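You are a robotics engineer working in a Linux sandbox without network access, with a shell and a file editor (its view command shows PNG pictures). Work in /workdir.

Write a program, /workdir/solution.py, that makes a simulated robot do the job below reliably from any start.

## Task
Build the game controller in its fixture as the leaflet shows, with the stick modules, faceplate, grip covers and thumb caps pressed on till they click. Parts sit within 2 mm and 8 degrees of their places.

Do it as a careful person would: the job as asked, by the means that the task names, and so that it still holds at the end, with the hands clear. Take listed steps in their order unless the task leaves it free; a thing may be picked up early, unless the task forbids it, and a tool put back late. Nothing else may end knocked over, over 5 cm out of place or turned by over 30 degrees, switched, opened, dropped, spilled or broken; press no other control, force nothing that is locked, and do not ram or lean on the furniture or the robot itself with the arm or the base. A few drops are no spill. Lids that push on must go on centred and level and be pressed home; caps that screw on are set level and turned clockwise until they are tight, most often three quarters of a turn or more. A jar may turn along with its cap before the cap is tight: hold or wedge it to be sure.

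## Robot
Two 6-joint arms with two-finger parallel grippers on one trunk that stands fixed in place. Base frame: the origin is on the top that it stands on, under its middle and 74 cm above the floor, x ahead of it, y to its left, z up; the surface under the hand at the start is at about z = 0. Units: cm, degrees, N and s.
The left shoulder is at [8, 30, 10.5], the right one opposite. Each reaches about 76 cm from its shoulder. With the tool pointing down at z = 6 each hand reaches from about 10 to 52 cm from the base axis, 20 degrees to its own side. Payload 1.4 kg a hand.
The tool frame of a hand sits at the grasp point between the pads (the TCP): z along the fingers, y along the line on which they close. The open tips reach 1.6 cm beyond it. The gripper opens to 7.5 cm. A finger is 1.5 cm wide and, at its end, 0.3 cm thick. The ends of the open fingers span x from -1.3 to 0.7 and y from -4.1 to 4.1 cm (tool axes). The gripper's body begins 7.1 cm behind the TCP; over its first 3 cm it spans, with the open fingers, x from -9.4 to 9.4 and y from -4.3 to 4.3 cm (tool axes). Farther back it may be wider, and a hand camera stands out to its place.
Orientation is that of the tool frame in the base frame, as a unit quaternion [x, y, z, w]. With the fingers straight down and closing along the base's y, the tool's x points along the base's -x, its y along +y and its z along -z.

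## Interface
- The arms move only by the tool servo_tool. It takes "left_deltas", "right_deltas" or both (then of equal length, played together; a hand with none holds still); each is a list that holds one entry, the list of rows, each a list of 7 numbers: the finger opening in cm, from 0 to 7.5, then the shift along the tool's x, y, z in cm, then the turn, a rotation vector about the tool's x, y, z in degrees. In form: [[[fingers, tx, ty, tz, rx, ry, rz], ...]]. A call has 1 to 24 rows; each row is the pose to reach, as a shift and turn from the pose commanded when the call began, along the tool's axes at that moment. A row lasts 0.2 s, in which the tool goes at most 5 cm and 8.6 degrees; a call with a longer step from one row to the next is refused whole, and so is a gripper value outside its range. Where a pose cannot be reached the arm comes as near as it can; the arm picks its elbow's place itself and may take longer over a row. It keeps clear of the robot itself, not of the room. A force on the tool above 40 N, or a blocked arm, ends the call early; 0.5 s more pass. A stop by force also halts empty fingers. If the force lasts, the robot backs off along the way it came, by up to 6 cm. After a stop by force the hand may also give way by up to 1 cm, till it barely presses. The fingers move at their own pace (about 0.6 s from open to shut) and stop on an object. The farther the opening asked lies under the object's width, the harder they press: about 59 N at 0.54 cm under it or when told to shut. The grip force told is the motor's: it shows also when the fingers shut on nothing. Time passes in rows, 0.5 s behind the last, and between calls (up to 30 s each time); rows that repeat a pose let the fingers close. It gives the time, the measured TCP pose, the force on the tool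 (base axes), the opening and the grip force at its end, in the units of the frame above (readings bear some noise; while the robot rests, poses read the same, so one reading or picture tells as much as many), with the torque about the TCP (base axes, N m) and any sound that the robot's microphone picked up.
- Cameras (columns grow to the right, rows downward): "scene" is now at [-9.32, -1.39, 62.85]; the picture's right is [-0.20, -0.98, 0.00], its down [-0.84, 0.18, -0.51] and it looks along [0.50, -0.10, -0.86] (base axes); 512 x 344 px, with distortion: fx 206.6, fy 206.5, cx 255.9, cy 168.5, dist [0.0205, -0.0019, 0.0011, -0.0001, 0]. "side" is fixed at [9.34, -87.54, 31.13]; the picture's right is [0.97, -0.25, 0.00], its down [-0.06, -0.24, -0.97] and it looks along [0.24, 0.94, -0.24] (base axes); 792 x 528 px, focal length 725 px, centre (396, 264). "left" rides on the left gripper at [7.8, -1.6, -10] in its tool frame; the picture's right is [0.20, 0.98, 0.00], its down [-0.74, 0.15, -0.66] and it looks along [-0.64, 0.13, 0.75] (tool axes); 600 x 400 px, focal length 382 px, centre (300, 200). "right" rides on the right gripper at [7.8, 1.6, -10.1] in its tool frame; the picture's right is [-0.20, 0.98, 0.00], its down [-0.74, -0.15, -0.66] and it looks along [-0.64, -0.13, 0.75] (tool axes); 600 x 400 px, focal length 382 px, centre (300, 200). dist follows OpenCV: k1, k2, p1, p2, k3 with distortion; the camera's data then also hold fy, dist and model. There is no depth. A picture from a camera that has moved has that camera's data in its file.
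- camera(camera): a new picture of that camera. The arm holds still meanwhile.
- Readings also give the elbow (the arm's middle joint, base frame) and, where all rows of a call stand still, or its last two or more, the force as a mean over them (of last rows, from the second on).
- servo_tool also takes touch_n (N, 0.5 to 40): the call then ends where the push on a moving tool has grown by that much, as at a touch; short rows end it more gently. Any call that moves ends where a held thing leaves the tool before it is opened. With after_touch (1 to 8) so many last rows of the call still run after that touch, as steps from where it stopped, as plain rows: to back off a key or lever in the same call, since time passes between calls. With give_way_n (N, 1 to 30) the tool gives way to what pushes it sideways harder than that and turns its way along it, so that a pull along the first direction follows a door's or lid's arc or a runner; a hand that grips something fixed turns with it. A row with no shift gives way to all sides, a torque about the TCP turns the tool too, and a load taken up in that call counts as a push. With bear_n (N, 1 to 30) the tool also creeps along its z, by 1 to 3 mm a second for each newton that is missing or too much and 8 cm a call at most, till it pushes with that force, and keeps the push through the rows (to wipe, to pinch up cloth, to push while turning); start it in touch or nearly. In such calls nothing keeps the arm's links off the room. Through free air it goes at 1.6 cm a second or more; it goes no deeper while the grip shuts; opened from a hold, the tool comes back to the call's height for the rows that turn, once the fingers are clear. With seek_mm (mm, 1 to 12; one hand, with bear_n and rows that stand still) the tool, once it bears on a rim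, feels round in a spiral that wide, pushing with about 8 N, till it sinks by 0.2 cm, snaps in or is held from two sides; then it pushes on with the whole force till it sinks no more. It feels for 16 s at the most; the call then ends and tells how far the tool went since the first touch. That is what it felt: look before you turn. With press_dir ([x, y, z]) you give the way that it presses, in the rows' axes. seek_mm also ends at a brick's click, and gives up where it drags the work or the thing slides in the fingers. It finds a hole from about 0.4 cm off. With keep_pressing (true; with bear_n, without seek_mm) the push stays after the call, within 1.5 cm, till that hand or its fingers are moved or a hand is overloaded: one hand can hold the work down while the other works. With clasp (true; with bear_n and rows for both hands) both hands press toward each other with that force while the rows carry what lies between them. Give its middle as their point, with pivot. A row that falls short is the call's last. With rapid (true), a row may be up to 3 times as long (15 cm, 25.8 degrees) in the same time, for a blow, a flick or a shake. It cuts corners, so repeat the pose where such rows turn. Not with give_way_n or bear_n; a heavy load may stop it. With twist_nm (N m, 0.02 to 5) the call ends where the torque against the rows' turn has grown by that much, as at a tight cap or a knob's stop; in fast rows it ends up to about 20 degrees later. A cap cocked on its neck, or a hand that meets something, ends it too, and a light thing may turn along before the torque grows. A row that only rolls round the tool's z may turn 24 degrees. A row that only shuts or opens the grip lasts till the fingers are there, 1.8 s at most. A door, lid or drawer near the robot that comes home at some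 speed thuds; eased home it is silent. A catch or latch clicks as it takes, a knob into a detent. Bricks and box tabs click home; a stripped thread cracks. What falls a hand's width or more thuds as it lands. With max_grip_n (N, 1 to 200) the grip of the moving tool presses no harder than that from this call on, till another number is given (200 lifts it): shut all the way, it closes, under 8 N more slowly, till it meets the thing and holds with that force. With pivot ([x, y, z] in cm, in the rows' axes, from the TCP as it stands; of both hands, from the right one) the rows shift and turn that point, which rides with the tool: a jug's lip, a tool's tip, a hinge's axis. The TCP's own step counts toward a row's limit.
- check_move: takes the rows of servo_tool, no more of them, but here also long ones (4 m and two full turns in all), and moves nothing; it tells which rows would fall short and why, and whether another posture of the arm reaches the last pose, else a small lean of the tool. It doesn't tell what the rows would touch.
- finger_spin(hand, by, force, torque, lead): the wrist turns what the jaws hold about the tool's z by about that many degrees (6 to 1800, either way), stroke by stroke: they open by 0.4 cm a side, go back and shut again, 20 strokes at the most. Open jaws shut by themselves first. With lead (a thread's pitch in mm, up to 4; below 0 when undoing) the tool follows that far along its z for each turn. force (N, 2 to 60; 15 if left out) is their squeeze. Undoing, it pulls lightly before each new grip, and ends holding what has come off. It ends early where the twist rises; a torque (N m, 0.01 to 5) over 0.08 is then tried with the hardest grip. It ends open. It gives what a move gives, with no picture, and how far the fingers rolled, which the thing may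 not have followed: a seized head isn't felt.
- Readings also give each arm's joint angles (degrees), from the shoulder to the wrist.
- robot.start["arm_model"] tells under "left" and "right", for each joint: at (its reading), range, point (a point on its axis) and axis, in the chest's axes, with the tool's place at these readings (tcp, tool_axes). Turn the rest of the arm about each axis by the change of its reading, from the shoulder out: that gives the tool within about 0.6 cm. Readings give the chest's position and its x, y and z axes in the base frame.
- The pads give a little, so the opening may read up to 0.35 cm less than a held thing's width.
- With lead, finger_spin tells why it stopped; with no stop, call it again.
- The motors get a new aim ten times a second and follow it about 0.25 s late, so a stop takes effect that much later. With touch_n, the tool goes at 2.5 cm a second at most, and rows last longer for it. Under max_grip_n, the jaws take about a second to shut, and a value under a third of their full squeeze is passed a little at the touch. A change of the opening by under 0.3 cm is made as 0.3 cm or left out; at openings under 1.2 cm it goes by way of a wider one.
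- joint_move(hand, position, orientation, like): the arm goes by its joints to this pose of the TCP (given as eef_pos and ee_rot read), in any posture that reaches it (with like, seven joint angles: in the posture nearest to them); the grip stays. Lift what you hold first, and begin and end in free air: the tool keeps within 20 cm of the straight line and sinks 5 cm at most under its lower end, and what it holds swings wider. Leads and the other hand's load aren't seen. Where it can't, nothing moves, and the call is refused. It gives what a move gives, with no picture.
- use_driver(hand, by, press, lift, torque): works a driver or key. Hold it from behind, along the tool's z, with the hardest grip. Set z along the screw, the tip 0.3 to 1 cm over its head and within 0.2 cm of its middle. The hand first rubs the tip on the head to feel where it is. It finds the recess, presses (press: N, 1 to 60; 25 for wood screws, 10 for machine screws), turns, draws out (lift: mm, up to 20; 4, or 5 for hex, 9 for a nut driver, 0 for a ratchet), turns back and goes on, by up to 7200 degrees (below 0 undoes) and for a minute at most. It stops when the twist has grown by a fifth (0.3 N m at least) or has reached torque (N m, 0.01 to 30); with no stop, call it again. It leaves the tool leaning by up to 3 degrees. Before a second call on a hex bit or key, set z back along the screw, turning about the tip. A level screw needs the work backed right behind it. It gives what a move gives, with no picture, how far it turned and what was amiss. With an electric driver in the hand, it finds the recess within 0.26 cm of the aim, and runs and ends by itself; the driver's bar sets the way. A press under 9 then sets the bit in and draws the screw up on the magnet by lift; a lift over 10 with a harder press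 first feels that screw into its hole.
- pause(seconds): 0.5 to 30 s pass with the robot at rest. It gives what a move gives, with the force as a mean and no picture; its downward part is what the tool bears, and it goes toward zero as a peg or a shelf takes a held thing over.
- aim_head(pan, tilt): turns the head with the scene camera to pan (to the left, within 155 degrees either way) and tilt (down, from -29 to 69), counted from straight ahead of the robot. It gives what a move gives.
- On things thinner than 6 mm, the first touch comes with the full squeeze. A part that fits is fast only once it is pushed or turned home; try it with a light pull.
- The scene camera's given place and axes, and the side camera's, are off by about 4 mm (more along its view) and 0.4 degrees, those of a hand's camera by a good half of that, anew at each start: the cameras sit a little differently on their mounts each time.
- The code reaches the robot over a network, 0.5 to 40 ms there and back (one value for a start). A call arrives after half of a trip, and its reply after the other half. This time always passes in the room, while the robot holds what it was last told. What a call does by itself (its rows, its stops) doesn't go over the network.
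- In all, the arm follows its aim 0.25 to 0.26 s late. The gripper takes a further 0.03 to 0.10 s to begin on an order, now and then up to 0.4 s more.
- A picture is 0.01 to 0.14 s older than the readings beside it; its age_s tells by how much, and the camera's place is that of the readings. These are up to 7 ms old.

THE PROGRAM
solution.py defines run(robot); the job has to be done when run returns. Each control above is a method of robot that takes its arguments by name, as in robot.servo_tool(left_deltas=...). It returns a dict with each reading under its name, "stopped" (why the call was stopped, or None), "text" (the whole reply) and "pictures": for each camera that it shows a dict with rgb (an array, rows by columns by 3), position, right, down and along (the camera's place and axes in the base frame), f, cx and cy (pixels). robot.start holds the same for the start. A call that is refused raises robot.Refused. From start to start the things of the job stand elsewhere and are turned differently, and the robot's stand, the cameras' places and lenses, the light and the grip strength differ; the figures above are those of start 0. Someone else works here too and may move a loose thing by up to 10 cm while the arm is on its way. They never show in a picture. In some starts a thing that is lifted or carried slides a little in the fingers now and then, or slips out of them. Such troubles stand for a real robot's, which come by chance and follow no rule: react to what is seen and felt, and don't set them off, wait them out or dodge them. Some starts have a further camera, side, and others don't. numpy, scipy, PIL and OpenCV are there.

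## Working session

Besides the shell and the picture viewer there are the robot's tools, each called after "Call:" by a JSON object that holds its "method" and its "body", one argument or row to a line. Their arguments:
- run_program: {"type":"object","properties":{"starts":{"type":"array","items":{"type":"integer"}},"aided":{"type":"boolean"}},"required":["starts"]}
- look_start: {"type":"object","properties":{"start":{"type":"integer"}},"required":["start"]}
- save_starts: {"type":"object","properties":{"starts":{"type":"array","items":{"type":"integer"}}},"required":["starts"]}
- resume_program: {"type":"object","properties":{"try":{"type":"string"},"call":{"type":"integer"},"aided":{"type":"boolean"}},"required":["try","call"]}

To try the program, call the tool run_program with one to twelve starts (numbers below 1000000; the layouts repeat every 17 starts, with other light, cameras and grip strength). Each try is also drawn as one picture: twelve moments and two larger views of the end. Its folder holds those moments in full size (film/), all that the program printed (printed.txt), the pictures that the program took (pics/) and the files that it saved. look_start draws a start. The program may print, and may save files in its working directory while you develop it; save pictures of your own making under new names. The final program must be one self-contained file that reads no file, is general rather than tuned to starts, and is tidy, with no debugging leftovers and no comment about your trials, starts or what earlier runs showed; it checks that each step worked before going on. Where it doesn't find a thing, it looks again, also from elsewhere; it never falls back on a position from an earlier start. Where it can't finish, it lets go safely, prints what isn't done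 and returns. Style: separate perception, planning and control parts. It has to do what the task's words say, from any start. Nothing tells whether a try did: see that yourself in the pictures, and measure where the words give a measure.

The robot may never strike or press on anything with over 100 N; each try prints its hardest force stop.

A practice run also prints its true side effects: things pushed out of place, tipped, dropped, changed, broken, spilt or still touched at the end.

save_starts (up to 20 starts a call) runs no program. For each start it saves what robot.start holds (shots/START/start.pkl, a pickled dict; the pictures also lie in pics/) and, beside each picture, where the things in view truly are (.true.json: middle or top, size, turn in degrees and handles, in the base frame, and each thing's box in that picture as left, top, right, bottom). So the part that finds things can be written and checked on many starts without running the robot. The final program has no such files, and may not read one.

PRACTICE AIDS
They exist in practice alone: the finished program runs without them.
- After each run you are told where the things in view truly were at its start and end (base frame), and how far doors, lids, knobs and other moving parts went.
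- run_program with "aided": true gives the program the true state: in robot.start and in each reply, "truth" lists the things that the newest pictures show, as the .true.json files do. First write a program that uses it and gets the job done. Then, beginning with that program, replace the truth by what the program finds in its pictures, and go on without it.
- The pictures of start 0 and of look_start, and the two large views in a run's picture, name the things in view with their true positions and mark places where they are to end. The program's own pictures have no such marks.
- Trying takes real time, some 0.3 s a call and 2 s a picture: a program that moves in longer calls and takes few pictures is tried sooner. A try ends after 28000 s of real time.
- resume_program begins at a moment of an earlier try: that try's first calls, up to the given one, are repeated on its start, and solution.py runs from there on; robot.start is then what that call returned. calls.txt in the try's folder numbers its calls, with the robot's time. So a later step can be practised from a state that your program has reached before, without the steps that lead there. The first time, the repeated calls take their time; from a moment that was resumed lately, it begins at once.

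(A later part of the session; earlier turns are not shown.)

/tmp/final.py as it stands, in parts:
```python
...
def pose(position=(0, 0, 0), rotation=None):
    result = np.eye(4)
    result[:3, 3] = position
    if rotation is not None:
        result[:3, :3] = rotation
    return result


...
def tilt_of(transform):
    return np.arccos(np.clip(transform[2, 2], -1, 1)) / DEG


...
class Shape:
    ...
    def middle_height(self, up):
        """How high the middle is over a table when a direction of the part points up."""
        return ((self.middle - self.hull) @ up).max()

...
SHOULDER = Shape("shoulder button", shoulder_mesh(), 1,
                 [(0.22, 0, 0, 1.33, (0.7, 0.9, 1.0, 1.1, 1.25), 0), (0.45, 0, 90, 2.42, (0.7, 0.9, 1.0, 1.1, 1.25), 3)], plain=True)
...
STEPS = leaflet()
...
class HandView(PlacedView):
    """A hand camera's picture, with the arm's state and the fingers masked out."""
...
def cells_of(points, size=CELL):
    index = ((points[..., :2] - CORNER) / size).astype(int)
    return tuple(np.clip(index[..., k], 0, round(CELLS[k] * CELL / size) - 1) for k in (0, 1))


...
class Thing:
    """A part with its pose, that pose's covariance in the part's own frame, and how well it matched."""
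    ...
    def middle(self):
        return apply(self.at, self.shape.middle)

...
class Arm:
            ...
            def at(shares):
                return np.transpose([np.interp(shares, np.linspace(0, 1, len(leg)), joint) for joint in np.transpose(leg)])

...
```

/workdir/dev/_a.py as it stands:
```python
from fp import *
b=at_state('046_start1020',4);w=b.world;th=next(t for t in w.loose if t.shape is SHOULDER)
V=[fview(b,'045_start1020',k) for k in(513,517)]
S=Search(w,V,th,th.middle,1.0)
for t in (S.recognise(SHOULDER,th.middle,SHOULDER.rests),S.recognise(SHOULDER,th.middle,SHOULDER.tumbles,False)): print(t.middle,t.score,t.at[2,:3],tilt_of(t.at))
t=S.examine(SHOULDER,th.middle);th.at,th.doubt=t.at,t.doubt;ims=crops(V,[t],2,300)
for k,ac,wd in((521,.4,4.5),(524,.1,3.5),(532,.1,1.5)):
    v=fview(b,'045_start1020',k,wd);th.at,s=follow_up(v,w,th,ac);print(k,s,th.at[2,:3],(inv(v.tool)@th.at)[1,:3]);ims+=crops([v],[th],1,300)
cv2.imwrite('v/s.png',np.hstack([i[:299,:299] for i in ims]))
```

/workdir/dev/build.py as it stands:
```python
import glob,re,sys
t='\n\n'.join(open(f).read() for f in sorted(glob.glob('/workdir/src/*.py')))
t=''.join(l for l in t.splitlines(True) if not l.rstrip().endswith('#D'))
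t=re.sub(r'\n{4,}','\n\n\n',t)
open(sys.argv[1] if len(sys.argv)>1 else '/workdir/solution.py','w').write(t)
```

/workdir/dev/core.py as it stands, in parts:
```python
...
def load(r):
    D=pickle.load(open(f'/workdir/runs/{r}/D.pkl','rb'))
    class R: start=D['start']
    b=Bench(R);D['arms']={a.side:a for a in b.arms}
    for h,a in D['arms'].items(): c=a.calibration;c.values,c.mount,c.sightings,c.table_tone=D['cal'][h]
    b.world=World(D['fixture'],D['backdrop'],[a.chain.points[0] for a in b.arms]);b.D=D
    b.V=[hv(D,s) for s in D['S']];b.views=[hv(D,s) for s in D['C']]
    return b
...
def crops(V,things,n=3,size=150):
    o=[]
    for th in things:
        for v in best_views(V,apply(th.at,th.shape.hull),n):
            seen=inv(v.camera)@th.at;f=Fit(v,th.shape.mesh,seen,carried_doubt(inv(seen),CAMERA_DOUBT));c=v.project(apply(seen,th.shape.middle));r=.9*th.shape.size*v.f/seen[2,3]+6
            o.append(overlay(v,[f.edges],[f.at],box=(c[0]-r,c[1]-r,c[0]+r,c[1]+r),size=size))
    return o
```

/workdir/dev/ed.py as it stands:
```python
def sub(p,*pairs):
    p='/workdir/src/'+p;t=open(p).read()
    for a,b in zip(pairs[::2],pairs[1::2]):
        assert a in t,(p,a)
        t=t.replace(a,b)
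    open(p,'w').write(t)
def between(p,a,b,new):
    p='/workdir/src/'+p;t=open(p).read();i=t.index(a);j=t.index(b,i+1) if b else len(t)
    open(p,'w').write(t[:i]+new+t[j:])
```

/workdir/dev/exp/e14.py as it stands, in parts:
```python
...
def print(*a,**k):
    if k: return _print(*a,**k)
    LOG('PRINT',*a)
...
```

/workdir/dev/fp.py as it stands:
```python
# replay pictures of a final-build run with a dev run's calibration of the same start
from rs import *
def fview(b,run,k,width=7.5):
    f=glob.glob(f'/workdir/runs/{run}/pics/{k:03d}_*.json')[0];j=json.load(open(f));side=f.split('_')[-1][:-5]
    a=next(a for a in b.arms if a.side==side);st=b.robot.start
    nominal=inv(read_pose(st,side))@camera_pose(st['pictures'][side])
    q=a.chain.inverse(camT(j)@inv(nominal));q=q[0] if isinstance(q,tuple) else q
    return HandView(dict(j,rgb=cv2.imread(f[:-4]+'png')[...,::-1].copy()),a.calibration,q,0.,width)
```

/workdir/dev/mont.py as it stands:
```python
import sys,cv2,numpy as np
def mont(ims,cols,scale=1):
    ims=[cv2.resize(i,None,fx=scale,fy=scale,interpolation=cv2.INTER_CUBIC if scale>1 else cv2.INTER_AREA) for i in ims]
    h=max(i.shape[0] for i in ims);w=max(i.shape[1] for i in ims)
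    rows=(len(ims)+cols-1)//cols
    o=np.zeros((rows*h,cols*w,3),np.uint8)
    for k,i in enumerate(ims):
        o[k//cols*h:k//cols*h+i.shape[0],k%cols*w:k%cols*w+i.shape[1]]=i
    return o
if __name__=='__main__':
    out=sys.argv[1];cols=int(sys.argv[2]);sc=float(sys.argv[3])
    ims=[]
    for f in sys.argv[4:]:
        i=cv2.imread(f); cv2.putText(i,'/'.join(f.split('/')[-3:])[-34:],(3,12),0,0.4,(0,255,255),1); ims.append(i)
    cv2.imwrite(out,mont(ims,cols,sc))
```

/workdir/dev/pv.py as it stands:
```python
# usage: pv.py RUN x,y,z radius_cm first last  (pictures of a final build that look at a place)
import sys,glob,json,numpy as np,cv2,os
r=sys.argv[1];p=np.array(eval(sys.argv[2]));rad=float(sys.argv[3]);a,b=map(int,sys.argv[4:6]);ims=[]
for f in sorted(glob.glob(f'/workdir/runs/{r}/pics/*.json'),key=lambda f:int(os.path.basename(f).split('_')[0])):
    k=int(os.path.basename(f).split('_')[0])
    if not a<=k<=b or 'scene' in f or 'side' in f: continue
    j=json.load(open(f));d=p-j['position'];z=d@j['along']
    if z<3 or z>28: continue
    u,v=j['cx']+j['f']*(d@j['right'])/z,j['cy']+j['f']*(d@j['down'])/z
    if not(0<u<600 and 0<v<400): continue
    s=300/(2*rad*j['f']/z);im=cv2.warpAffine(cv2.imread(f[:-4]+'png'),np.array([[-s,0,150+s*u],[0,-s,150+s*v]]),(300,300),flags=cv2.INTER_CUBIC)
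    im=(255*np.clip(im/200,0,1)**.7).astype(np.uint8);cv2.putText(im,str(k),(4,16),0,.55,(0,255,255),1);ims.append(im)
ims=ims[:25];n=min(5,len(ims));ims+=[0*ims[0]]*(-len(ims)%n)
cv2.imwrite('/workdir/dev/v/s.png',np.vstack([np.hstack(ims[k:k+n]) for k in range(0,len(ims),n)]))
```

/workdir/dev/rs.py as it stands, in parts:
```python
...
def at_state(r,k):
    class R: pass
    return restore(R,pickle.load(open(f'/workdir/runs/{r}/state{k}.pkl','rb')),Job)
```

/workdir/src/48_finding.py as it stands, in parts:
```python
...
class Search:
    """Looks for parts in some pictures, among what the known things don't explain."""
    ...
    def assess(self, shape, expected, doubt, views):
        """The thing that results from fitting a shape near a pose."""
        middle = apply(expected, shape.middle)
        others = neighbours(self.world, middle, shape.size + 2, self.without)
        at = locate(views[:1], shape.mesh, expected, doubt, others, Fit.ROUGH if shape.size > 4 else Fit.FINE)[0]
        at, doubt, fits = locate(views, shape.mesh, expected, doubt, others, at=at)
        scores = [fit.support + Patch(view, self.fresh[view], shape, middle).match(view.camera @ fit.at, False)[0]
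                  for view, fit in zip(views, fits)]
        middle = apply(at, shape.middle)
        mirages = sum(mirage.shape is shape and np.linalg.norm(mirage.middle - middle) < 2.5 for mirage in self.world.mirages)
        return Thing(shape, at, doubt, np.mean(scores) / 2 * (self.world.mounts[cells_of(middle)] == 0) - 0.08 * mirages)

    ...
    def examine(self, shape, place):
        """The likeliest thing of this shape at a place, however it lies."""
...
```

View /workdir/dev/v/s.png

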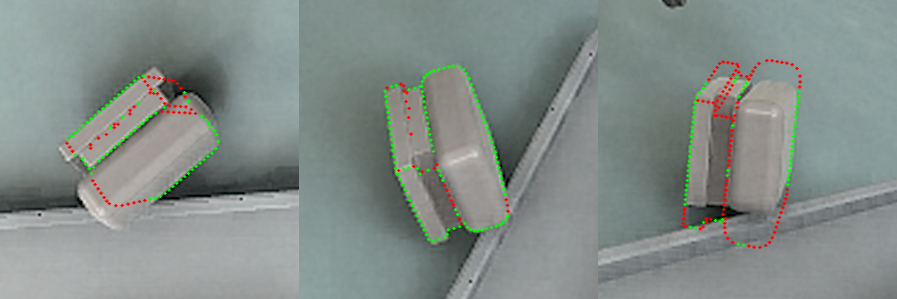

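```bash
cd /workdir/dev; cat > /tmp/e.py <<'E'
from ed import *
sub('48_finding.py',
 '''        """The thing that results from fitting a shape near a pose."""''',
 '''        """The thing that results from fitting a shape near a pose. It scores less where it is unlikely to be so."""''',
 '''        return Thing(shape, at, doubt, np.mean(scores) / 2 * (self.world.mounts[cells_of(middle)] == 0) - 0.08 * mirages)''',
 '''        on_end = tilt_of(at) > 60 and shape.middle_height(at[2, :3]) > shape.middle[2] + 0.3
        return Thing(shape, at, doubt, np.mean(scores) / 2 * (self.world.mounts[cells_of(middle)] == 0) - 0.08 * mirages - 0.12 * on_end)''')
E
PYTHONPATH=. python3 /tmp/e.py; cat >> _a.py <<'E'
for sh in dict.fromkeys(s.shape for s in STEPS): print(sh.name,round(sh.middle[2],2),[(round(tilt_of(r)),round(sh.middle_height(r[2,:3]),2)) for r in sh.rests[1:]])
for r,calls,p in(('043_start21',(931,939),(34.19,9.63,2.68)),('043_start21',(1046,1051),(34.31,9.24,2.7))):
    b=at_state(r,4);D=load(r).D;w=b.world;w.loose=[t for t in w.loose if t.shape is not SHOULDER]
    V=[HandView(s['pic'],next(a for a in b.arms if a.side==s['side']).calibration,s['q'],s['strain'],s['width']) for s in D['shots'] if calls[0]<=s['call']<=calls[1]];p=np.array(p)
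    S=Search(w,V,None,p,1.0);t=S.examine(SHOULDER,p);print(len(V),t.middle,t.score,tilt_of(t.at))
    ims+=crops(V,[Thing(SHOULDER,t.at)],2,300)
cv2.imwrite('v/s.png',np.hstack([i[:299,:299] for i in ims[-6:]]))
E
python3 _a.py
```

```text
[41.922 28.426  1.116] 0.6308754641712642 [ 0.272  0.962 -0.001] 90.03122314156616
[41.939 28.476  1.044] 0.7907963849802633 [ 0.325 -0.138  0.936] 20.682015225899136
521 0.5764111389042972 [ 0.326 -0.148  0.934] [-0.996  0.05   0.075]
524 0.5474792615782872 [ 0.325 -0.187  0.927] [-0.997  0.027  0.069]
532 0.3277345845773236 [ 0.325 -0.166  0.931] [-0.998  0.023  0.051]
rumble motor 0.72 [(180, 0.68), (90, 0.78), (90, 0.8), (90, 0.8), (46, 0.95), (46, 0.95), (62, 1.03), (62, 1.03), (90, 1.3)]
battery pack 0.47 [(90, 1.5)]
shoulder button 0.79 [(90, 0.63), (90, 0.69), (90, 1.14), (90, 1.14)]
circuit board 0.32 [(179, 0.65)]
orange stick module 0.6 [(110, 0.92), (97, 0.97), (126, 1.03), (99, 1.05), (108, 1.07), (117, 1.12), (133, 1.14), (117, 1.14), (117, 1.17), (180, 1.51)]
purple stick module 0.6 [(110, 0.92), (97, 0.97), (126, 1.03), (99, 1.05), (108, 1.07), (117, 1.12), (133, 1.14), (117, 1.14), (117, 1.17), (180, 1.51)]
left grip cover 0.9 [(180, 0.98), (90, 1.43), (90, 1.54), (90, 1.65), (90, 1.99), (90, 2.08)]
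right grip cover 0.9 [(180, 0.98), (90, 1.43), (90, 1.54), (90, 1.65), (90, 1.99), (90, 2.08)]
faceplate 1.5 [(180, 0.57)]
yellow face button 0.82 [(90, 0.53)]
green face button 0.82 [(90, 0.53)]
blue face button 0.82 [(90, 0.53)]
red face button 0.82 [(90, 0.53)]
centre button 0.78 [(90, 0.42)]
direction pad 1.31 [(180, 0.62), (61, 1.02), (68, 1.05)]
orange thumb cap 1.12 [(180, 0.57), (73, 0.75)]
purple thumb cap 1.12 [(180, 0.57), (73, 0.75)]
2 [34.693 10.441  2.11 ] 0.2505634924049383 9.659605018566872
2 [34.262  9.409  2.735] 0.5320021677067658 89.41898117745366
```

View /workdir/dev/v/s.png

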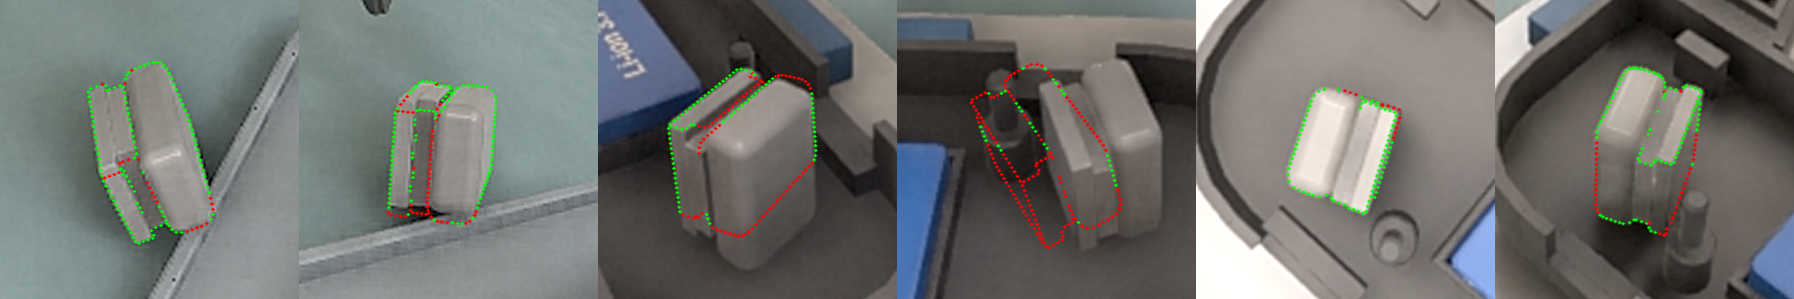

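```bash
cd /workdir/dev; cat > /tmp/e.py <<'E'
from ed import *
sub('48_finding.py',
 "on_end = tilt_of(at) > 60 and","on_end = shape.plain and tilt_of(at) > 60 and")
E
PYTHONPATH=. python3 /tmp/e.py; cd ..; python3 dev/build.py; cp solution.py dev/final_v2.py; rm -rf runs/042_start{1,3,6}/pics runs/040_*/pics
```

```text
(no output)
```

Call:
{"method": "run_program", "body": {
  "starts": [1037,1028,1036,1021,1023,1024]
}}

```text
start 1037: the program ran to its end; ended at 2267 s after 1863 calls; force stops 0; side effects: none; picture: runs/047_start1037/film.png
truly, at the start (base frame, cm): battery pack middle [43.4, -12.3, 0.5], turned -24.0 degrees; main circuit board middle [41.6, 17.2, 1.8], turned -90.0 degrees; rumble motor middle [19.7, 21.7, 0.7], turned 141.0 degrees; shoulder button middle [41.1, 28.2, 1.1], turned -147.0 degrees; rumble motor middle [26.4, 32.1, 0.7], turned 128.0 degrees; shoulder button middle [50.0, 6.1, 0.8], turned 97.0 degrees; yellow face button middle [42.1, -2.3, 0.9], turned -110.0 degrees; red face button middle [20.4, -33.1, 0.9], turned -147.0 degrees; blue face button middle [31.4, -22.1, 1.3], turned 135.0 degrees; green face button middle [30.3, -28.2, 1.3], turned 12.0 degrees; direction pad middle [43.0, -6.2, 1.0], turned 174.0 degrees; centre button middle [45.0, -17.5, 0.8], turned 21.0 degrees; white faceplate middle [40.9, -29.2, 1.5], turned -90.0 degrees; orange stick module middle [46.7, -0.8, 1.1], turned -163.0 degrees; orange thumb cap middle [18.0, -6.2, 0.9], turned 178.0 degrees; left grip cover middle [33.8, 20.7, 1.4], turned 116.0 degrees
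truly, at the end (base frame, cm): battery pack middle [32.7, -6.1, 2.0], turned -89.0 degrees; main circuit board middle [32.9, -6.0, 3.0], turned -89.0 degrees; rumble motor middle [28.7, -12.6, 2.9], turned -89.0 degrees; shoulder button middle [36.2, -10.0, 2.8], turned -90.0 degrees; rumble motor middle [28.6, 0.4, 2.9], turned -89.0 degrees; shoulder button middle [36.2, -2.0, 2.8], turned -90.0 degrees; yellow face button middle [34.6, -11.3, 4.4], turned 57.0 degrees; red face button middle [33.4, -12.5, 4.4], turned 4.0 degrees; blue face button middle [32.2, -11.3, 4.4], turned 114.0 degrees; green face button middle [33.4, -10.1, 4.4], turned 33.0 degrees; direction pad middle [33.4, -0.7, 4.5], turned -180.0 degrees; centre button middle [34.6, -6.0, 4.3], turned 90.0 degrees; white faceplate middle [33.2, -6.0, 3.8], turned -90.0 degrees; orange stick module middle [32.0, -4.0, 3.8], turned -90.0 degrees; orange thumb cap middle [32.0, -3.9, 5.0], turned -162.0 degrees; left grip cover middle [28.3, 0.1, 3.7], turned -89.0 degrees
Starting again on the rumble motor: the rumble motor does not go in
Starting again on the rumble motor: the rumble motor does not go in
Starting again on the battery pack: the right arm was stopped: stopped in row 21 (right hand): the held thing left the tool; the commanded pose is now the measured one
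Starting again on the shoulder button: the shoulder button is not seen where it was
Starting again on the shoulder button: the shoulder button is not seen where it was
Starting again on the circuit board: the left arm was stopped: stopped in row 6 (left hand): the held thing left the tool; the commanded pose is now the measured one
Starting again on the red face button: the right arm has no free way
Done: all parts are seated.

start 1028: the program ran to its end; ended at 1720 s after 1565 calls; force stops 0; side effects: none; picture: runs/047_start1028/film.png
truly, at the start (base frame, cm): battery pack middle [36.2, 15.2, 0.5], turned 178.0 degrees; main circuit board middle [36.6, 32.2, 1.8], turned -90.0 degrees; rumble motor middle [42.5, 16.6, 0.7], turned -51.0 degrees; shoulder button middle [31.1, 20.9, 0.8], turned 110.0 degrees; rumble motor middle [10.2, 15.8, 0.7], turned 101.0 degrees; shoulder button middle [44.9, 23.8, 0.8], turned -5.0 degrees; yellow face button middle [38.6, 4.7, 0.9], turned -142.0 degrees; red face button middle [7.5, 1.4, 0.9], turned 96.0 degrees; blue face button middle [26.8, -19.9, 1.3], turned -176.0 degrees; green face button middle [16.1, -20.6, 0.9], turned 136.0 degrees; direction pad middle [19.4, -9.7, 1.4], turned 22.0 degrees; centre button middle [26.2, -3.4, 0.8], turned 16.0 degrees; white faceplate middle [35.9, -14.2, 1.5], turned -90.0 degrees; orange stick module middle [12.8, 26.1, 1.1], turned -9.0 degrees; orange thumb cap middle [12.9, -7.1, 0.9], turned 124.0 degrees; left grip cover middle [48.6, 37.2, 1.0], turned 73.0 degrees
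truly, at the end (base frame, cm): battery pack middle [27.7, 9.0, 2.0], turned 90.0 degrees; main circuit board middle [27.9, 9.1, 3.0], turned -90.0 degrees; rumble motor middle [23.6, 2.5, 2.9], turned -90.0 degrees; shoulder button middle [31.2, 5.0, 2.8], turned -90.0 degrees; rumble motor middle [23.7, 15.6, 2.9], turned -90.0 degrees; shoulder button middle [31.2, 13.0, 2.8], turned -90.0 degrees; yellow face button middle [29.5, 3.7, 4.4], turned 28.0 degrees; red face button middle [28.3, 2.5, 4.4], turned -82.0 degrees; blue face button middle [27.1, 3.7, 4.4], turned -137.0 degrees; green face button middle [28.3, 4.9, 4.4], turned -73.0 degrees; direction pad middle [28.4, 14.3, 4.5], turned -90.0 degrees; centre button middle [29.6, 9.0, 4.3], turned 90.0 degrees; white faceplate middle [28.2, 9.0, 3.8], turned -90.0 degrees; orange stick module middle [27.1, 11.1, 3.8], turned -90.0 degrees; orange thumb cap middle [27.1, 11.2, 5.0], turned 34.0 degrees; left grip cover middle [23.4, 15.2, 3.7], turned -90.0 degrees
Done: all parts are seated.

start 1036: the program ran to its end; ended at 1617 s after 1453 calls; force stops 0; side effects: none; picture: runs/047_start1036/film.png
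truly, at the start (base frame, cm): battery pack middle [30.7, 13.8, 0.9], turned -56.0 degrees; main circuit board middle [41.0, 11.9, 1.8], turned -91.0 degrees; rumble motor middle [19.6, 25.5, 0.7], turned 169.0 degrees; shoulder button middle [49.2, -5.9, 0.8], turned 150.0 degrees; rumble motor middle [10.1, 15.8, 0.7], turned -73.0 degrees; shoulder button middle [37.5, 26.8, 0.8], turned 59.0 degrees; yellow face button middle [22.6, -21.1, 0.9], turned 22.0 degrees; red face button middle [19.8, -8.9, 0.9], turned -162.0 degrees; blue face button middle [47.2, -20.1, 0.9], turned -143.0 degrees; green face button middle [20.4, -45.5, 0.9], turned -46.0 degrees; direction pad middle [12.6, -23.2, 1.0], turned -130.0 degrees; centre button middle [17.3, -26.6, 0.8], turned -148.0 degrees; white faceplate middle [40.9, -34.2, 1.5], turned -90.0 degrees; orange stick module middle [19.2, 13.3, 1.1], turned -78.0 degrees; orange thumb cap middle [18.5, -23.2, 0.9], turned 8.0 degrees; left grip cover middle [43.3, 29.4, 1.0], turned 120.0 degrees
truly, at the end (base frame, cm): battery pack middle [32.7, -11.0, 2.0], turned -90.0 degrees; main circuit board middle [32.9, -11.0, 3.0], turned -90.0 degrees; rumble motor middle [28.7, -4.5, 2.9], turned -90.0 degrees; shoulder button middle [36.2, -7.0, 2.8], turned -90.0 degrees; rumble motor middle [28.7, -17.5, 2.9], turned -90.0 degrees; shoulder button middle [36.2, -15.0, 2.8], turned -90.0 degrees; yellow face button middle [34.5, -16.3, 4.4], turned 162.0 degrees; red face button middle [33.4, -17.5, 4.4], turned -73.0 degrees; blue face button middle [32.1, -16.3, 4.4], turned -71.0 degrees; green face button middle [33.3, -15.1, 4.4], turned -23.0 degrees; direction pad middle [33.4, -5.7, 4.5], turned 90.0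 degrees; centre button middle [34.6, -11.1, 4.4], turned -22.0 degrees; white faceplate middle [33.2, -11.0, 3.8], turned -90.0 degrees; orange stick module middle [32.1, -9.0, 3.8], turned -89.0 degrees; orange thumb cap middle [32.1, -8.9, 5.0], turned -52.0 degrees; left grip cover middle [28.4, -4.8, 3.7], turned -91.0 degrees
Starting again on the right grip cover: the right arm was stopped: stopped in row 7 (right hand): the held thing left the tool; the commanded pose is now the measured one
Done: all parts are seated.

start 1021: the program ran to its end; ended at 1585 s after 1368 calls; force stops 1, the hardest at 41 N; side effects: none; picture: runs/047_start1021/film.png
truly, at the start (base frame, cm): battery pack middle [31.5, 25.4, 0.5], turned -9.0 degrees; main circuit board middle [41.6, 7.2, 1.8], turned -90.0 degrees; rumble motor middle [43.3, 24.6, 0.7], turned -119.0 degrees; shoulder button middle [29.4, -27.0, 0.8], turned 164.0 degrees; rumble motor middle [22.6, 20.6, 0.7], turned -63.0 degrees; shoulder button middle [18.2, -16.1, 0.8], turned -61.0 degrees; yellow face button middle [43.7, -20.2, 0.9], turned -153.0 degrees; red face button middle [19.1, -51.0, 0.9], turned -50.0 degrees; blue face button middle [39.2, -9.9, 0.9], turned -2.0 degrees; green face button middle [20.1, -34.9, 0.9], turned -14.0 degrees; direction pad middle [42.8, -13.9, 1.0], turned -152.0 degrees; white faceplate middle [40.9, -39.2, 1.5], turned -90.0 degrees; orange stick module middle [33.7, 15.3, 1.5], turned 81.0 degrees; orange thumb cap middle [48.2, -39.8, 0.9], turned -54.0 degrees; left grip cover middle [18.1, 13.1, 1.0], turned -125.0 degrees; purple stick module middle [47.8, -20.6, 1.1], turned -107.0 degrees
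truly, at the end (base frame, cm): battery pack middle [32.7, -16.1, 2.0], turned -90.0 degrees; main circuit board middle [32.9, -16.1, 3.0], turned -90.0 degrees; rumble motor middle [28.7, -9.6, 2.9], turned -90.0 degrees; shoulder button middle [36.2, -12.1, 2.8], turned -90.0 degrees; rumble motor middle [28.7, -22.5, 2.9], turned -90.0 degrees; shoulder button middle [36.2, -20.1, 2.8], turned -90.0 degrees; yellow face button middle [34.5, -21.3, 4.4], turned 10.0 degrees; red face button middle [33.3, -22.5, 4.4], turned -4.0 degrees; blue face button middle [32.1, -21.3, 4.4], turned 23.0 degrees; green face button middle [33.3, -20.1, 4.4], turned 154.0 degrees; direction pad middle [33.4, -10.7, 4.5], turned -90.0 degrees; white faceplate middle [33.2, -16.1, 3.8], turned -90.0 degrees; orange stick module middle [32.1, -14.0, 3.8], turned -90.0 degrees; orange thumb cap middle [32.1, -13.9, 5.0], turned 137.0 degrees; left grip cover middle [28.4, -9.8, 3.7], turned -90.0 degrees; purple stick module middle [32.0, -18.2, 3.8], turned -91.0 degrees
Starting again on the battery pack: the left arm was stopped: stopped in row 2 (left hand): the force on the tool passed its limit at 41 N (the readings are from after the stop); the commanded pose is now the measured one
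Starting again on the purple thumb cap: the right arm has no free way
Done: all parts are seated.

start 1023: the program ran to its end; ended at 1416 s after 1164 calls; force stops 0; side effects: none; picture: runs/047_start1023/film.png
truly, at the start (base frame, cm): battery pack middle [18.9, 51.5, 0.5], turned -117.0 degrees; main circuit board middle [41.6, 37.2, 1.8], turned -90.0 degrees; rumble motor middle [21.6, 12.8, 0.7], turned 13.0 degrees; shoulder button middle [17.6, 15.8, 0.8], turned 149.0 degrees; rumble motor middle [42.8, 23.5, 0.7], turned 61.0 degrees; shoulder button middle [46.9, 21.1, 0.8], turned -9.0 degrees; yellow face button middle [43.0, 14.9, 0.9], turned -109.0 degrees; red face button middle [5.5, -15.8, 0.9], turned -166.0 degrees; blue face button middle [29.5, -4.6, 1.3], turned 60.0 degrees; green face button middle [49.4, -1.0, 0.9], turned 131.0 degrees; direction pad middle [19.2, 24.9, 1.0], turned -52.0 degrees; centre button middle [25.1, -22.3, 0.8], turned 1.0 degrees; white faceplate middle [17.4, -1.3, 1.1], turned -72.0 degrees; orange stick module middle [45.8, 11.2, 1.1], turned -75.0 degrees; orange thumb cap middle [44.2, 4.9, 0.9], turned 82.0 degrees; left grip cover middle [45.2, 52.3, 1.0], turned -3.0 degrees
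truly, at the end (base frame, cm): battery pack middle [32.7, 14.0, 2.0], turned -90.0 degrees; main circuit board middle [32.9, 14.1, 3.0], turned -90.0 degrees; rumble motor middle [28.7, 7.6, 2.9], turned -90.0 degrees; shoulder button middle [36.2, 18.1, 2.8], turned -90.0 degrees; rumble motor middle [28.7, 20.6, 2.9], turned -90.0 degrees; shoulder button middle [36.2, 10.1, 2.8], turned -90.0 degrees; yellow face button middle [34.6, 8.8, 4.4], turned 48.0 degrees; red face button middle [33.4, 7.6, 4.4], turned -104.0 degrees; blue face button middle [32.2, 8.8, 4.4], turned -134.0 degrees; green face button middle [33.4, 10.0, 4.4], turned 161.0 degrees; direction pad middle [33.3, 19.4, 4.5], turned -180.0 degrees; centre button middle [34.5, 14.1, 4.3], turned -90.0 degrees; white faceplate middle [33.2, 14.1, 3.8], turned -90.0 degrees; orange stick module middle [32.0, 16.1, 3.8], turned -89.0 degrees; orange thumb cap middle [32.0, 16.2, 5.0], turned 122.0 degrees; left grip cover middle [28.3, 20.2, 3.7], turned -90.0 degrees
Starting again on the red face button: the right arm has no free way
Done: all parts are seated.

start 1024: the program ran to its end; ended at 1408 s after 1176 calls; force stops 0; side effects: none; picture: runs/047_start1024/film.png
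truly, at the start (base frame, cm): battery pack middle [34.5, 41.2, 0.9], turned 54.0 degrees; main circuit board middle [41.6, 37.2, 1.8], turned -90.0 degrees; rumble motor middle [14.2, 44.6, 0.7], turned -142.0 degrees; shoulder button middle [14.9, 19.8, 0.8], turned 162.0 degrees; rumble motor middle [19.7, 47.1, 0.7], turned 146.0 degrees; shoulder button middle [45.1, 11.7, 0.8], turned -73.0 degrees; yellow face button middle [21.0, 8.0, 0.9], turned 39.0 degrees; red face button middle [34.3, -10.0, 1.3], turned -19.0 degrees; blue face button middle [42.6, -23.3, 0.9], turned -163.0 degrees; green face button middle [17.2, -20.7, 0.9], turned -142.0 degrees; direction pad middle [30.4, -22.7, 1.0], turned 50.0 degrees; centre button middle [34.9, -3.9, 1.2], turned 81.0 degrees; white faceplate middle [42.2, -7.4, 1.5], turned -86.0 degrees; orange stick module middle [48.9, 41.1, 1.1], turned 113.0 degrees; orange thumb cap middle [24.0, -9.4, 0.9], turned 35.0 degrees; left grip cover middle [32.3, 55.9, 1.0], turned 93.0 degrees
truly, at the end (base frame, cm): battery pack middle [32.7, 14.1, 2.0], turned 90.0 degrees; main circuit board middle [33.0, 14.1, 3.0], turned -90.0 degrees; rumble motor middle [28.8, 7.5, 2.9], turned -90.0 degrees; shoulder button middle [36.2, 18.1, 2.8], turned -90.0 degrees; rumble motor middle [28.7, 20.6, 2.9], turned -90.0 degrees; shoulder button middle [36.2, 10.1, 2.8], turned -90.0 degrees; yellow face button middle [34.7, 8.8, 4.4], turned -53.0 degrees; red face button middle [33.5, 7.6, 4.4], turned 10.0 degrees; blue face button middle [32.3, 8.8, 4.4], turned -86.0 degrees; green face button middle [33.5, 10.0, 4.4], turned 29.0 degrees; direction pad middle [33.4, 19.4, 4.5], turned 90.0 degrees; centre button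 middle [34.6, 14.1, 4.3], turned 90.0 degrees; white faceplate middle [33.3, 14.0, 3.8], turned -90.0 degrees; orange stick module middle [32.1, 16.1, 3.8], turned -90.0 degrees; orange thumb cap middle [32.1, 16.2, 5.0], turned -99.0 degrees; left grip cover middle [28.4, 20.2, 3.7], turned -90.0 degrees
Starting again on the rumble motor: the left arm has no free way
Starting again on the right grip cover: the left arm has no free way
Done: all parts are seated.
```

```bash
cd /workdir/dev; python3 pv.py 047_start1036 "(18.0,-26.6,0.8)" 2.5 1100 1500; cp v/s.png v/a.png; python3 pv.py 047_start1036 "(35.3,-11.1,4.8)" 2.5 1240 1370
```

```text
(no output)
```

View /workdir/dev/v/a.png

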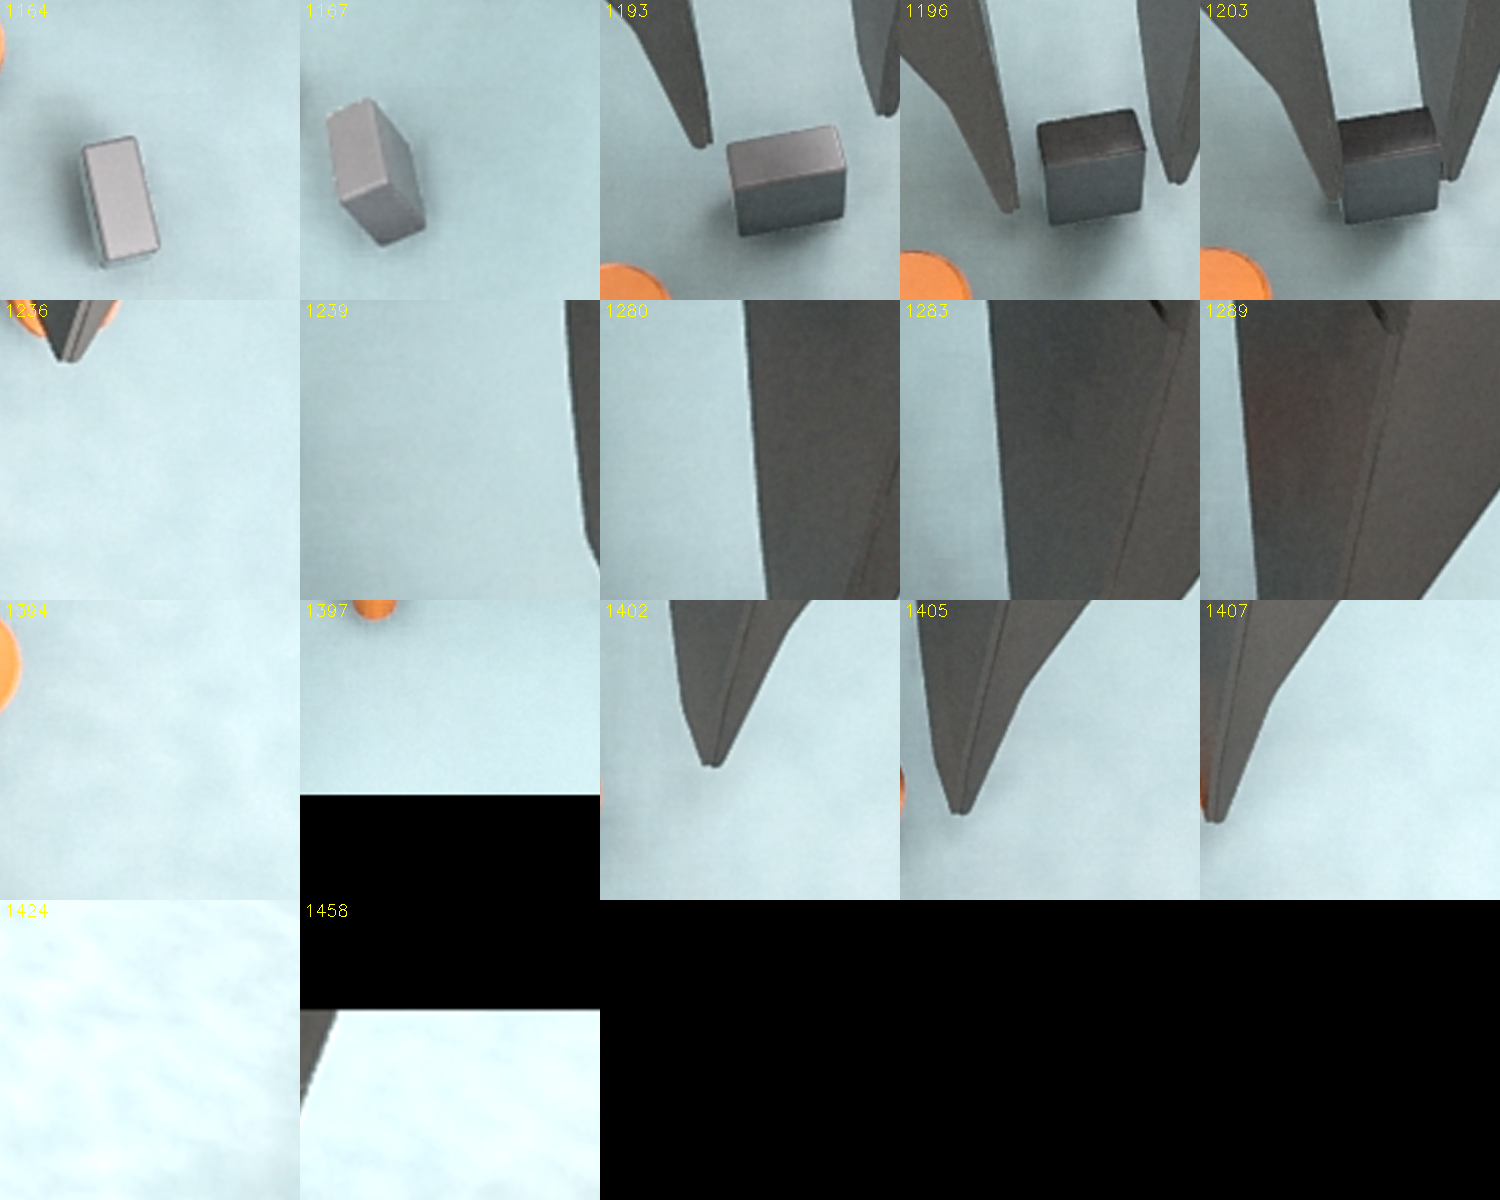

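View /workdir/dev/v/s.png

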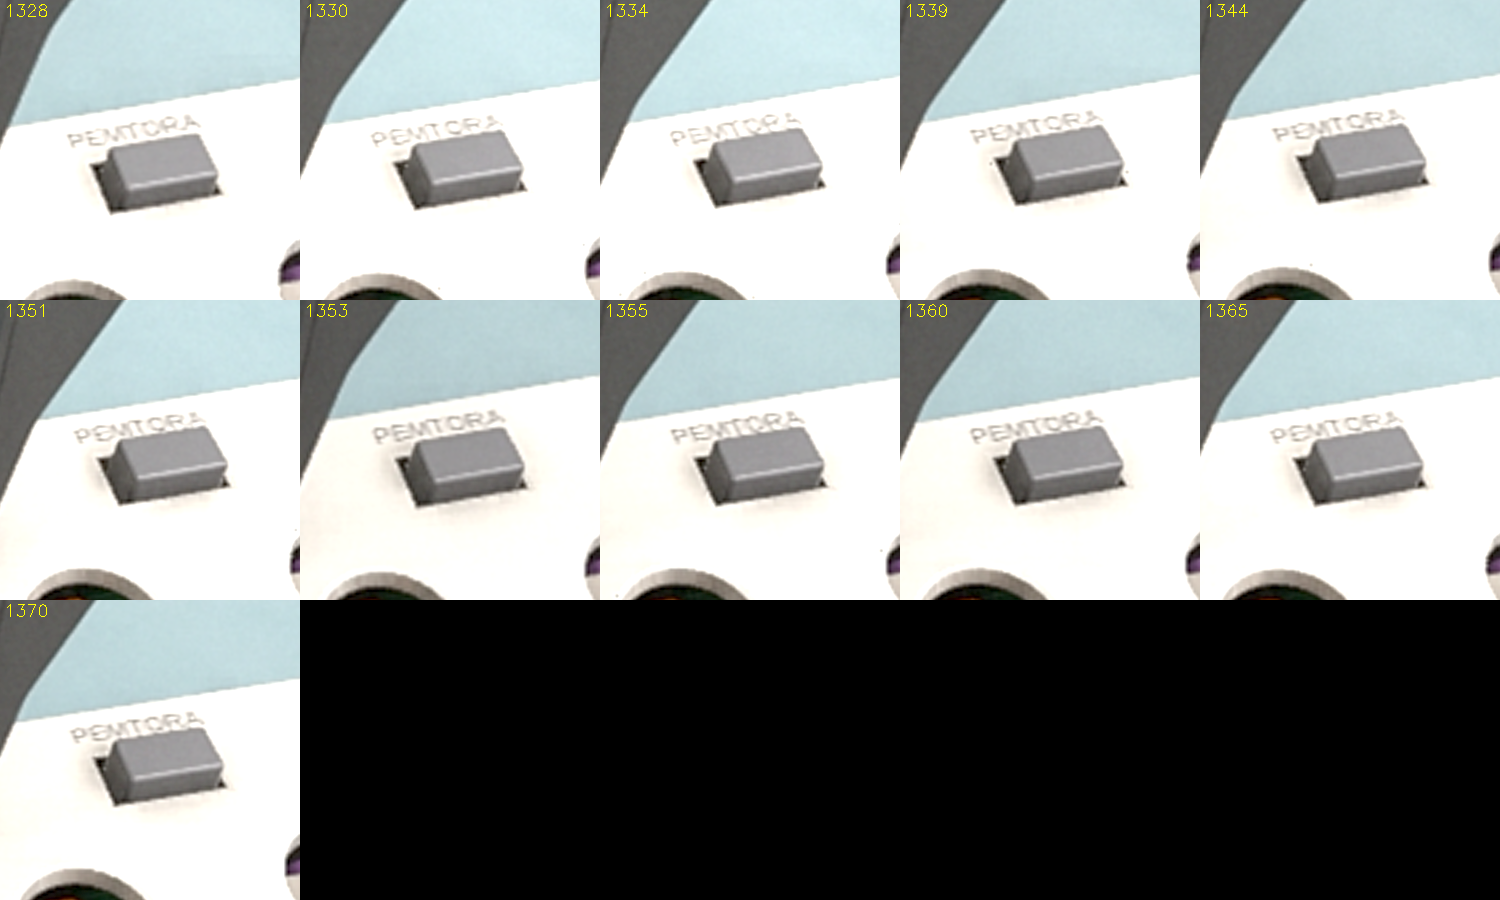

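```bash
cd /workdir/dev; cat > pw.py <<'E'
# usage: pw.py RUN first last [x0 y0 x1 y1]  (crops of all hand pictures)
import sys,glob,json,numpy as np,cv2,os
r=sys.argv[1];a,b=map(int,sys.argv[2:4]);x0,y0,x1,y1=map(int,sys.argv[4:8]) if len(sys.argv)>4 else (180,60,420,300);ims=[]
for f in sorted(glob.glob(f'/workdir/runs/{r}/pics/*.json'),key=lambda f:int(os.path.basename(f).split('_')[0])):
    k=int(os.path.basename(f).split('_')[0])
    if not a<=k<=b or 'scene' in f or 'side' in f: continue
    j=json.load(open(f));p=np.array(j['position']);al=np.array(j['along']);g=p-al*(p[2]-.8)/al[2]
    im=cv2.resize(cv2.imread(f[:-4]+'png')[y0:y1,x0:x1][::-1,::-1],(250,250*(y1-y0)//(x1-x0)))
    im=(255*np.clip(im/220,0,1)**.7).astype(np.uint8);cv2.putText(im,'%d %s %.0f,%.0f'%(k,f.split('_')[-1][0],*g[:2]),(4,16),0,.5,(0,255,255),1);ims.append(im)
ims=ims[:30];n=min(6,len(ims));ims+=[0*ims[0]]*(-len(ims)%n)
cv2.imwrite('/workdir/dev/v/s.png',np.vstack([np.hstack(ims[k:k+n]) for k in range(0,len(ims),n)]))
E
python3 pw.py 047_start1036 1204 1275
```

```text
(no output)
```

View /workdir/dev/v/s.png

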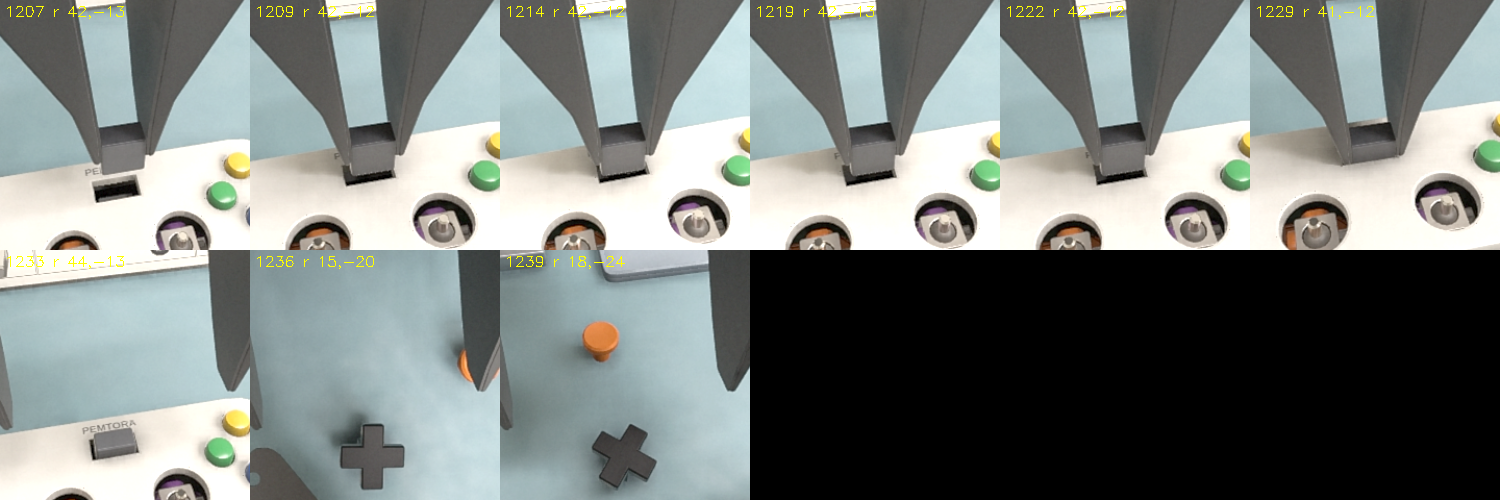

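```bash
cd /workdir/dev; grep -n -A3 "def centre_mesh" ../src/20_models.py; sed -n '1160,1205p' ../runs/047_start1036/calls.txt | awk '{printf "%s:%s:%s ",$1,$2,$4}'; cat > _a.py <<'E'
from core import *
ims=[]
for k,p in((1164,(17.3,-26.6)),(1167,(17.3,-26.6)),(1193,(17.3,-26.6)),(1196,(17.3,-26.6)),(1203,(17.3,-26.6))):
    f=glob.glob(f'/workdir/runs/047_start1036/pics/{k}_*.json')[0];j=json.load(open(f));im=cv2.imread(f[:-4]+'png');print(k,j['position'],j['along'])
    d=np.array([18.,-26.6,.8])-j['position'];z=d@j['along'];u,v=j['cx']+j['f']*(d@j['right'])/z,j['cy']+j['f']*(d@j['down'])/z
    s=4.5;im=cv2.warpAffine(im,np.array([[-s,0,250+s*u],[0,-s,250+s*v]]),(500,500),flags=cv2.INTER_CUBIC);ims.append((255*np.clip(im/200,0,1)**.7).astype(np.uint8))
cv2.imwrite('v/s.png',np.hstack(ims[2:]))
E
python3 _a.py
```

```text
140:def centre_mesh():
141-    return prism(rect(*both(0.421), *both(0.868)), 0, 1.560, (70, 80, 80))
142-
143-
1160:1326.4:servo_tool 1161:1327.3:servo_tool 1162:1327.3:camera 1163:1328.4:servo_tool 1164:1329.3:servo_tool 1165:1329.3:camera 1166:1330.5:servo_tool 1167:1331.2:servo_tool 1168:1332.1:servo_tool 1169:1332.9:servo_tool 1170:1333.8:servo_tool 1171:1334.5:servo_tool 1172:1334.5:camera 1173:1335.7:servo_tool 1174:1337.8:servo_tool 1175:1339.0:servo_tool 1176:1339.0:camera 1177:1339.7:check_move 1178:1343.2:servo_tool 1179:1343.2:camera 1180:1343.3:check_move 1181:1346.1:servo_tool 1182:1346.1:camera 1183:1348.7:servo_tool 1184:1348.7:check_move 1185:1349.8:servo_tool 1186:1349.8:check_move 1187:1351.1:servo_tool 1188:1351.1:check_move 1189:1352.2:servo_tool 1190:1352.2:check_move 1191:1353.4:servo_tool 1192:1353.4:check_move 1193:1354.3:servo_tool 1194:1354.4:check_move 1195:1354.7:check_move 1196:1357.7:servo_tool 1197:1359.1:servo_tool 1198:1360.6:servo_tool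 1199:1360.6:check_move 1200:1361.7:servo_tool 1201:1361.7:check_move 1202:1364.1:servo_tool 1203:1364.1:check_move 1204:1365.2:servo_tool 1205:1365.3:check_move 1164 [15.16, -26.52, 17.83] [0.3267, 0.084, -0.9414]
1167 [10.0, -37.7, 16.73] [0.5483, 0.5729, -0.6092]
1193 [14.28, -19.06, 14.96] [0.2324, -0.5957, -0.7689]
1196 [14.4, -19.08, 13.14] [0.2224, -0.5893, -0.7767]
1203 [14.48, -19.12, 12.96] [0.2241, -0.5977, -0.7698]
```

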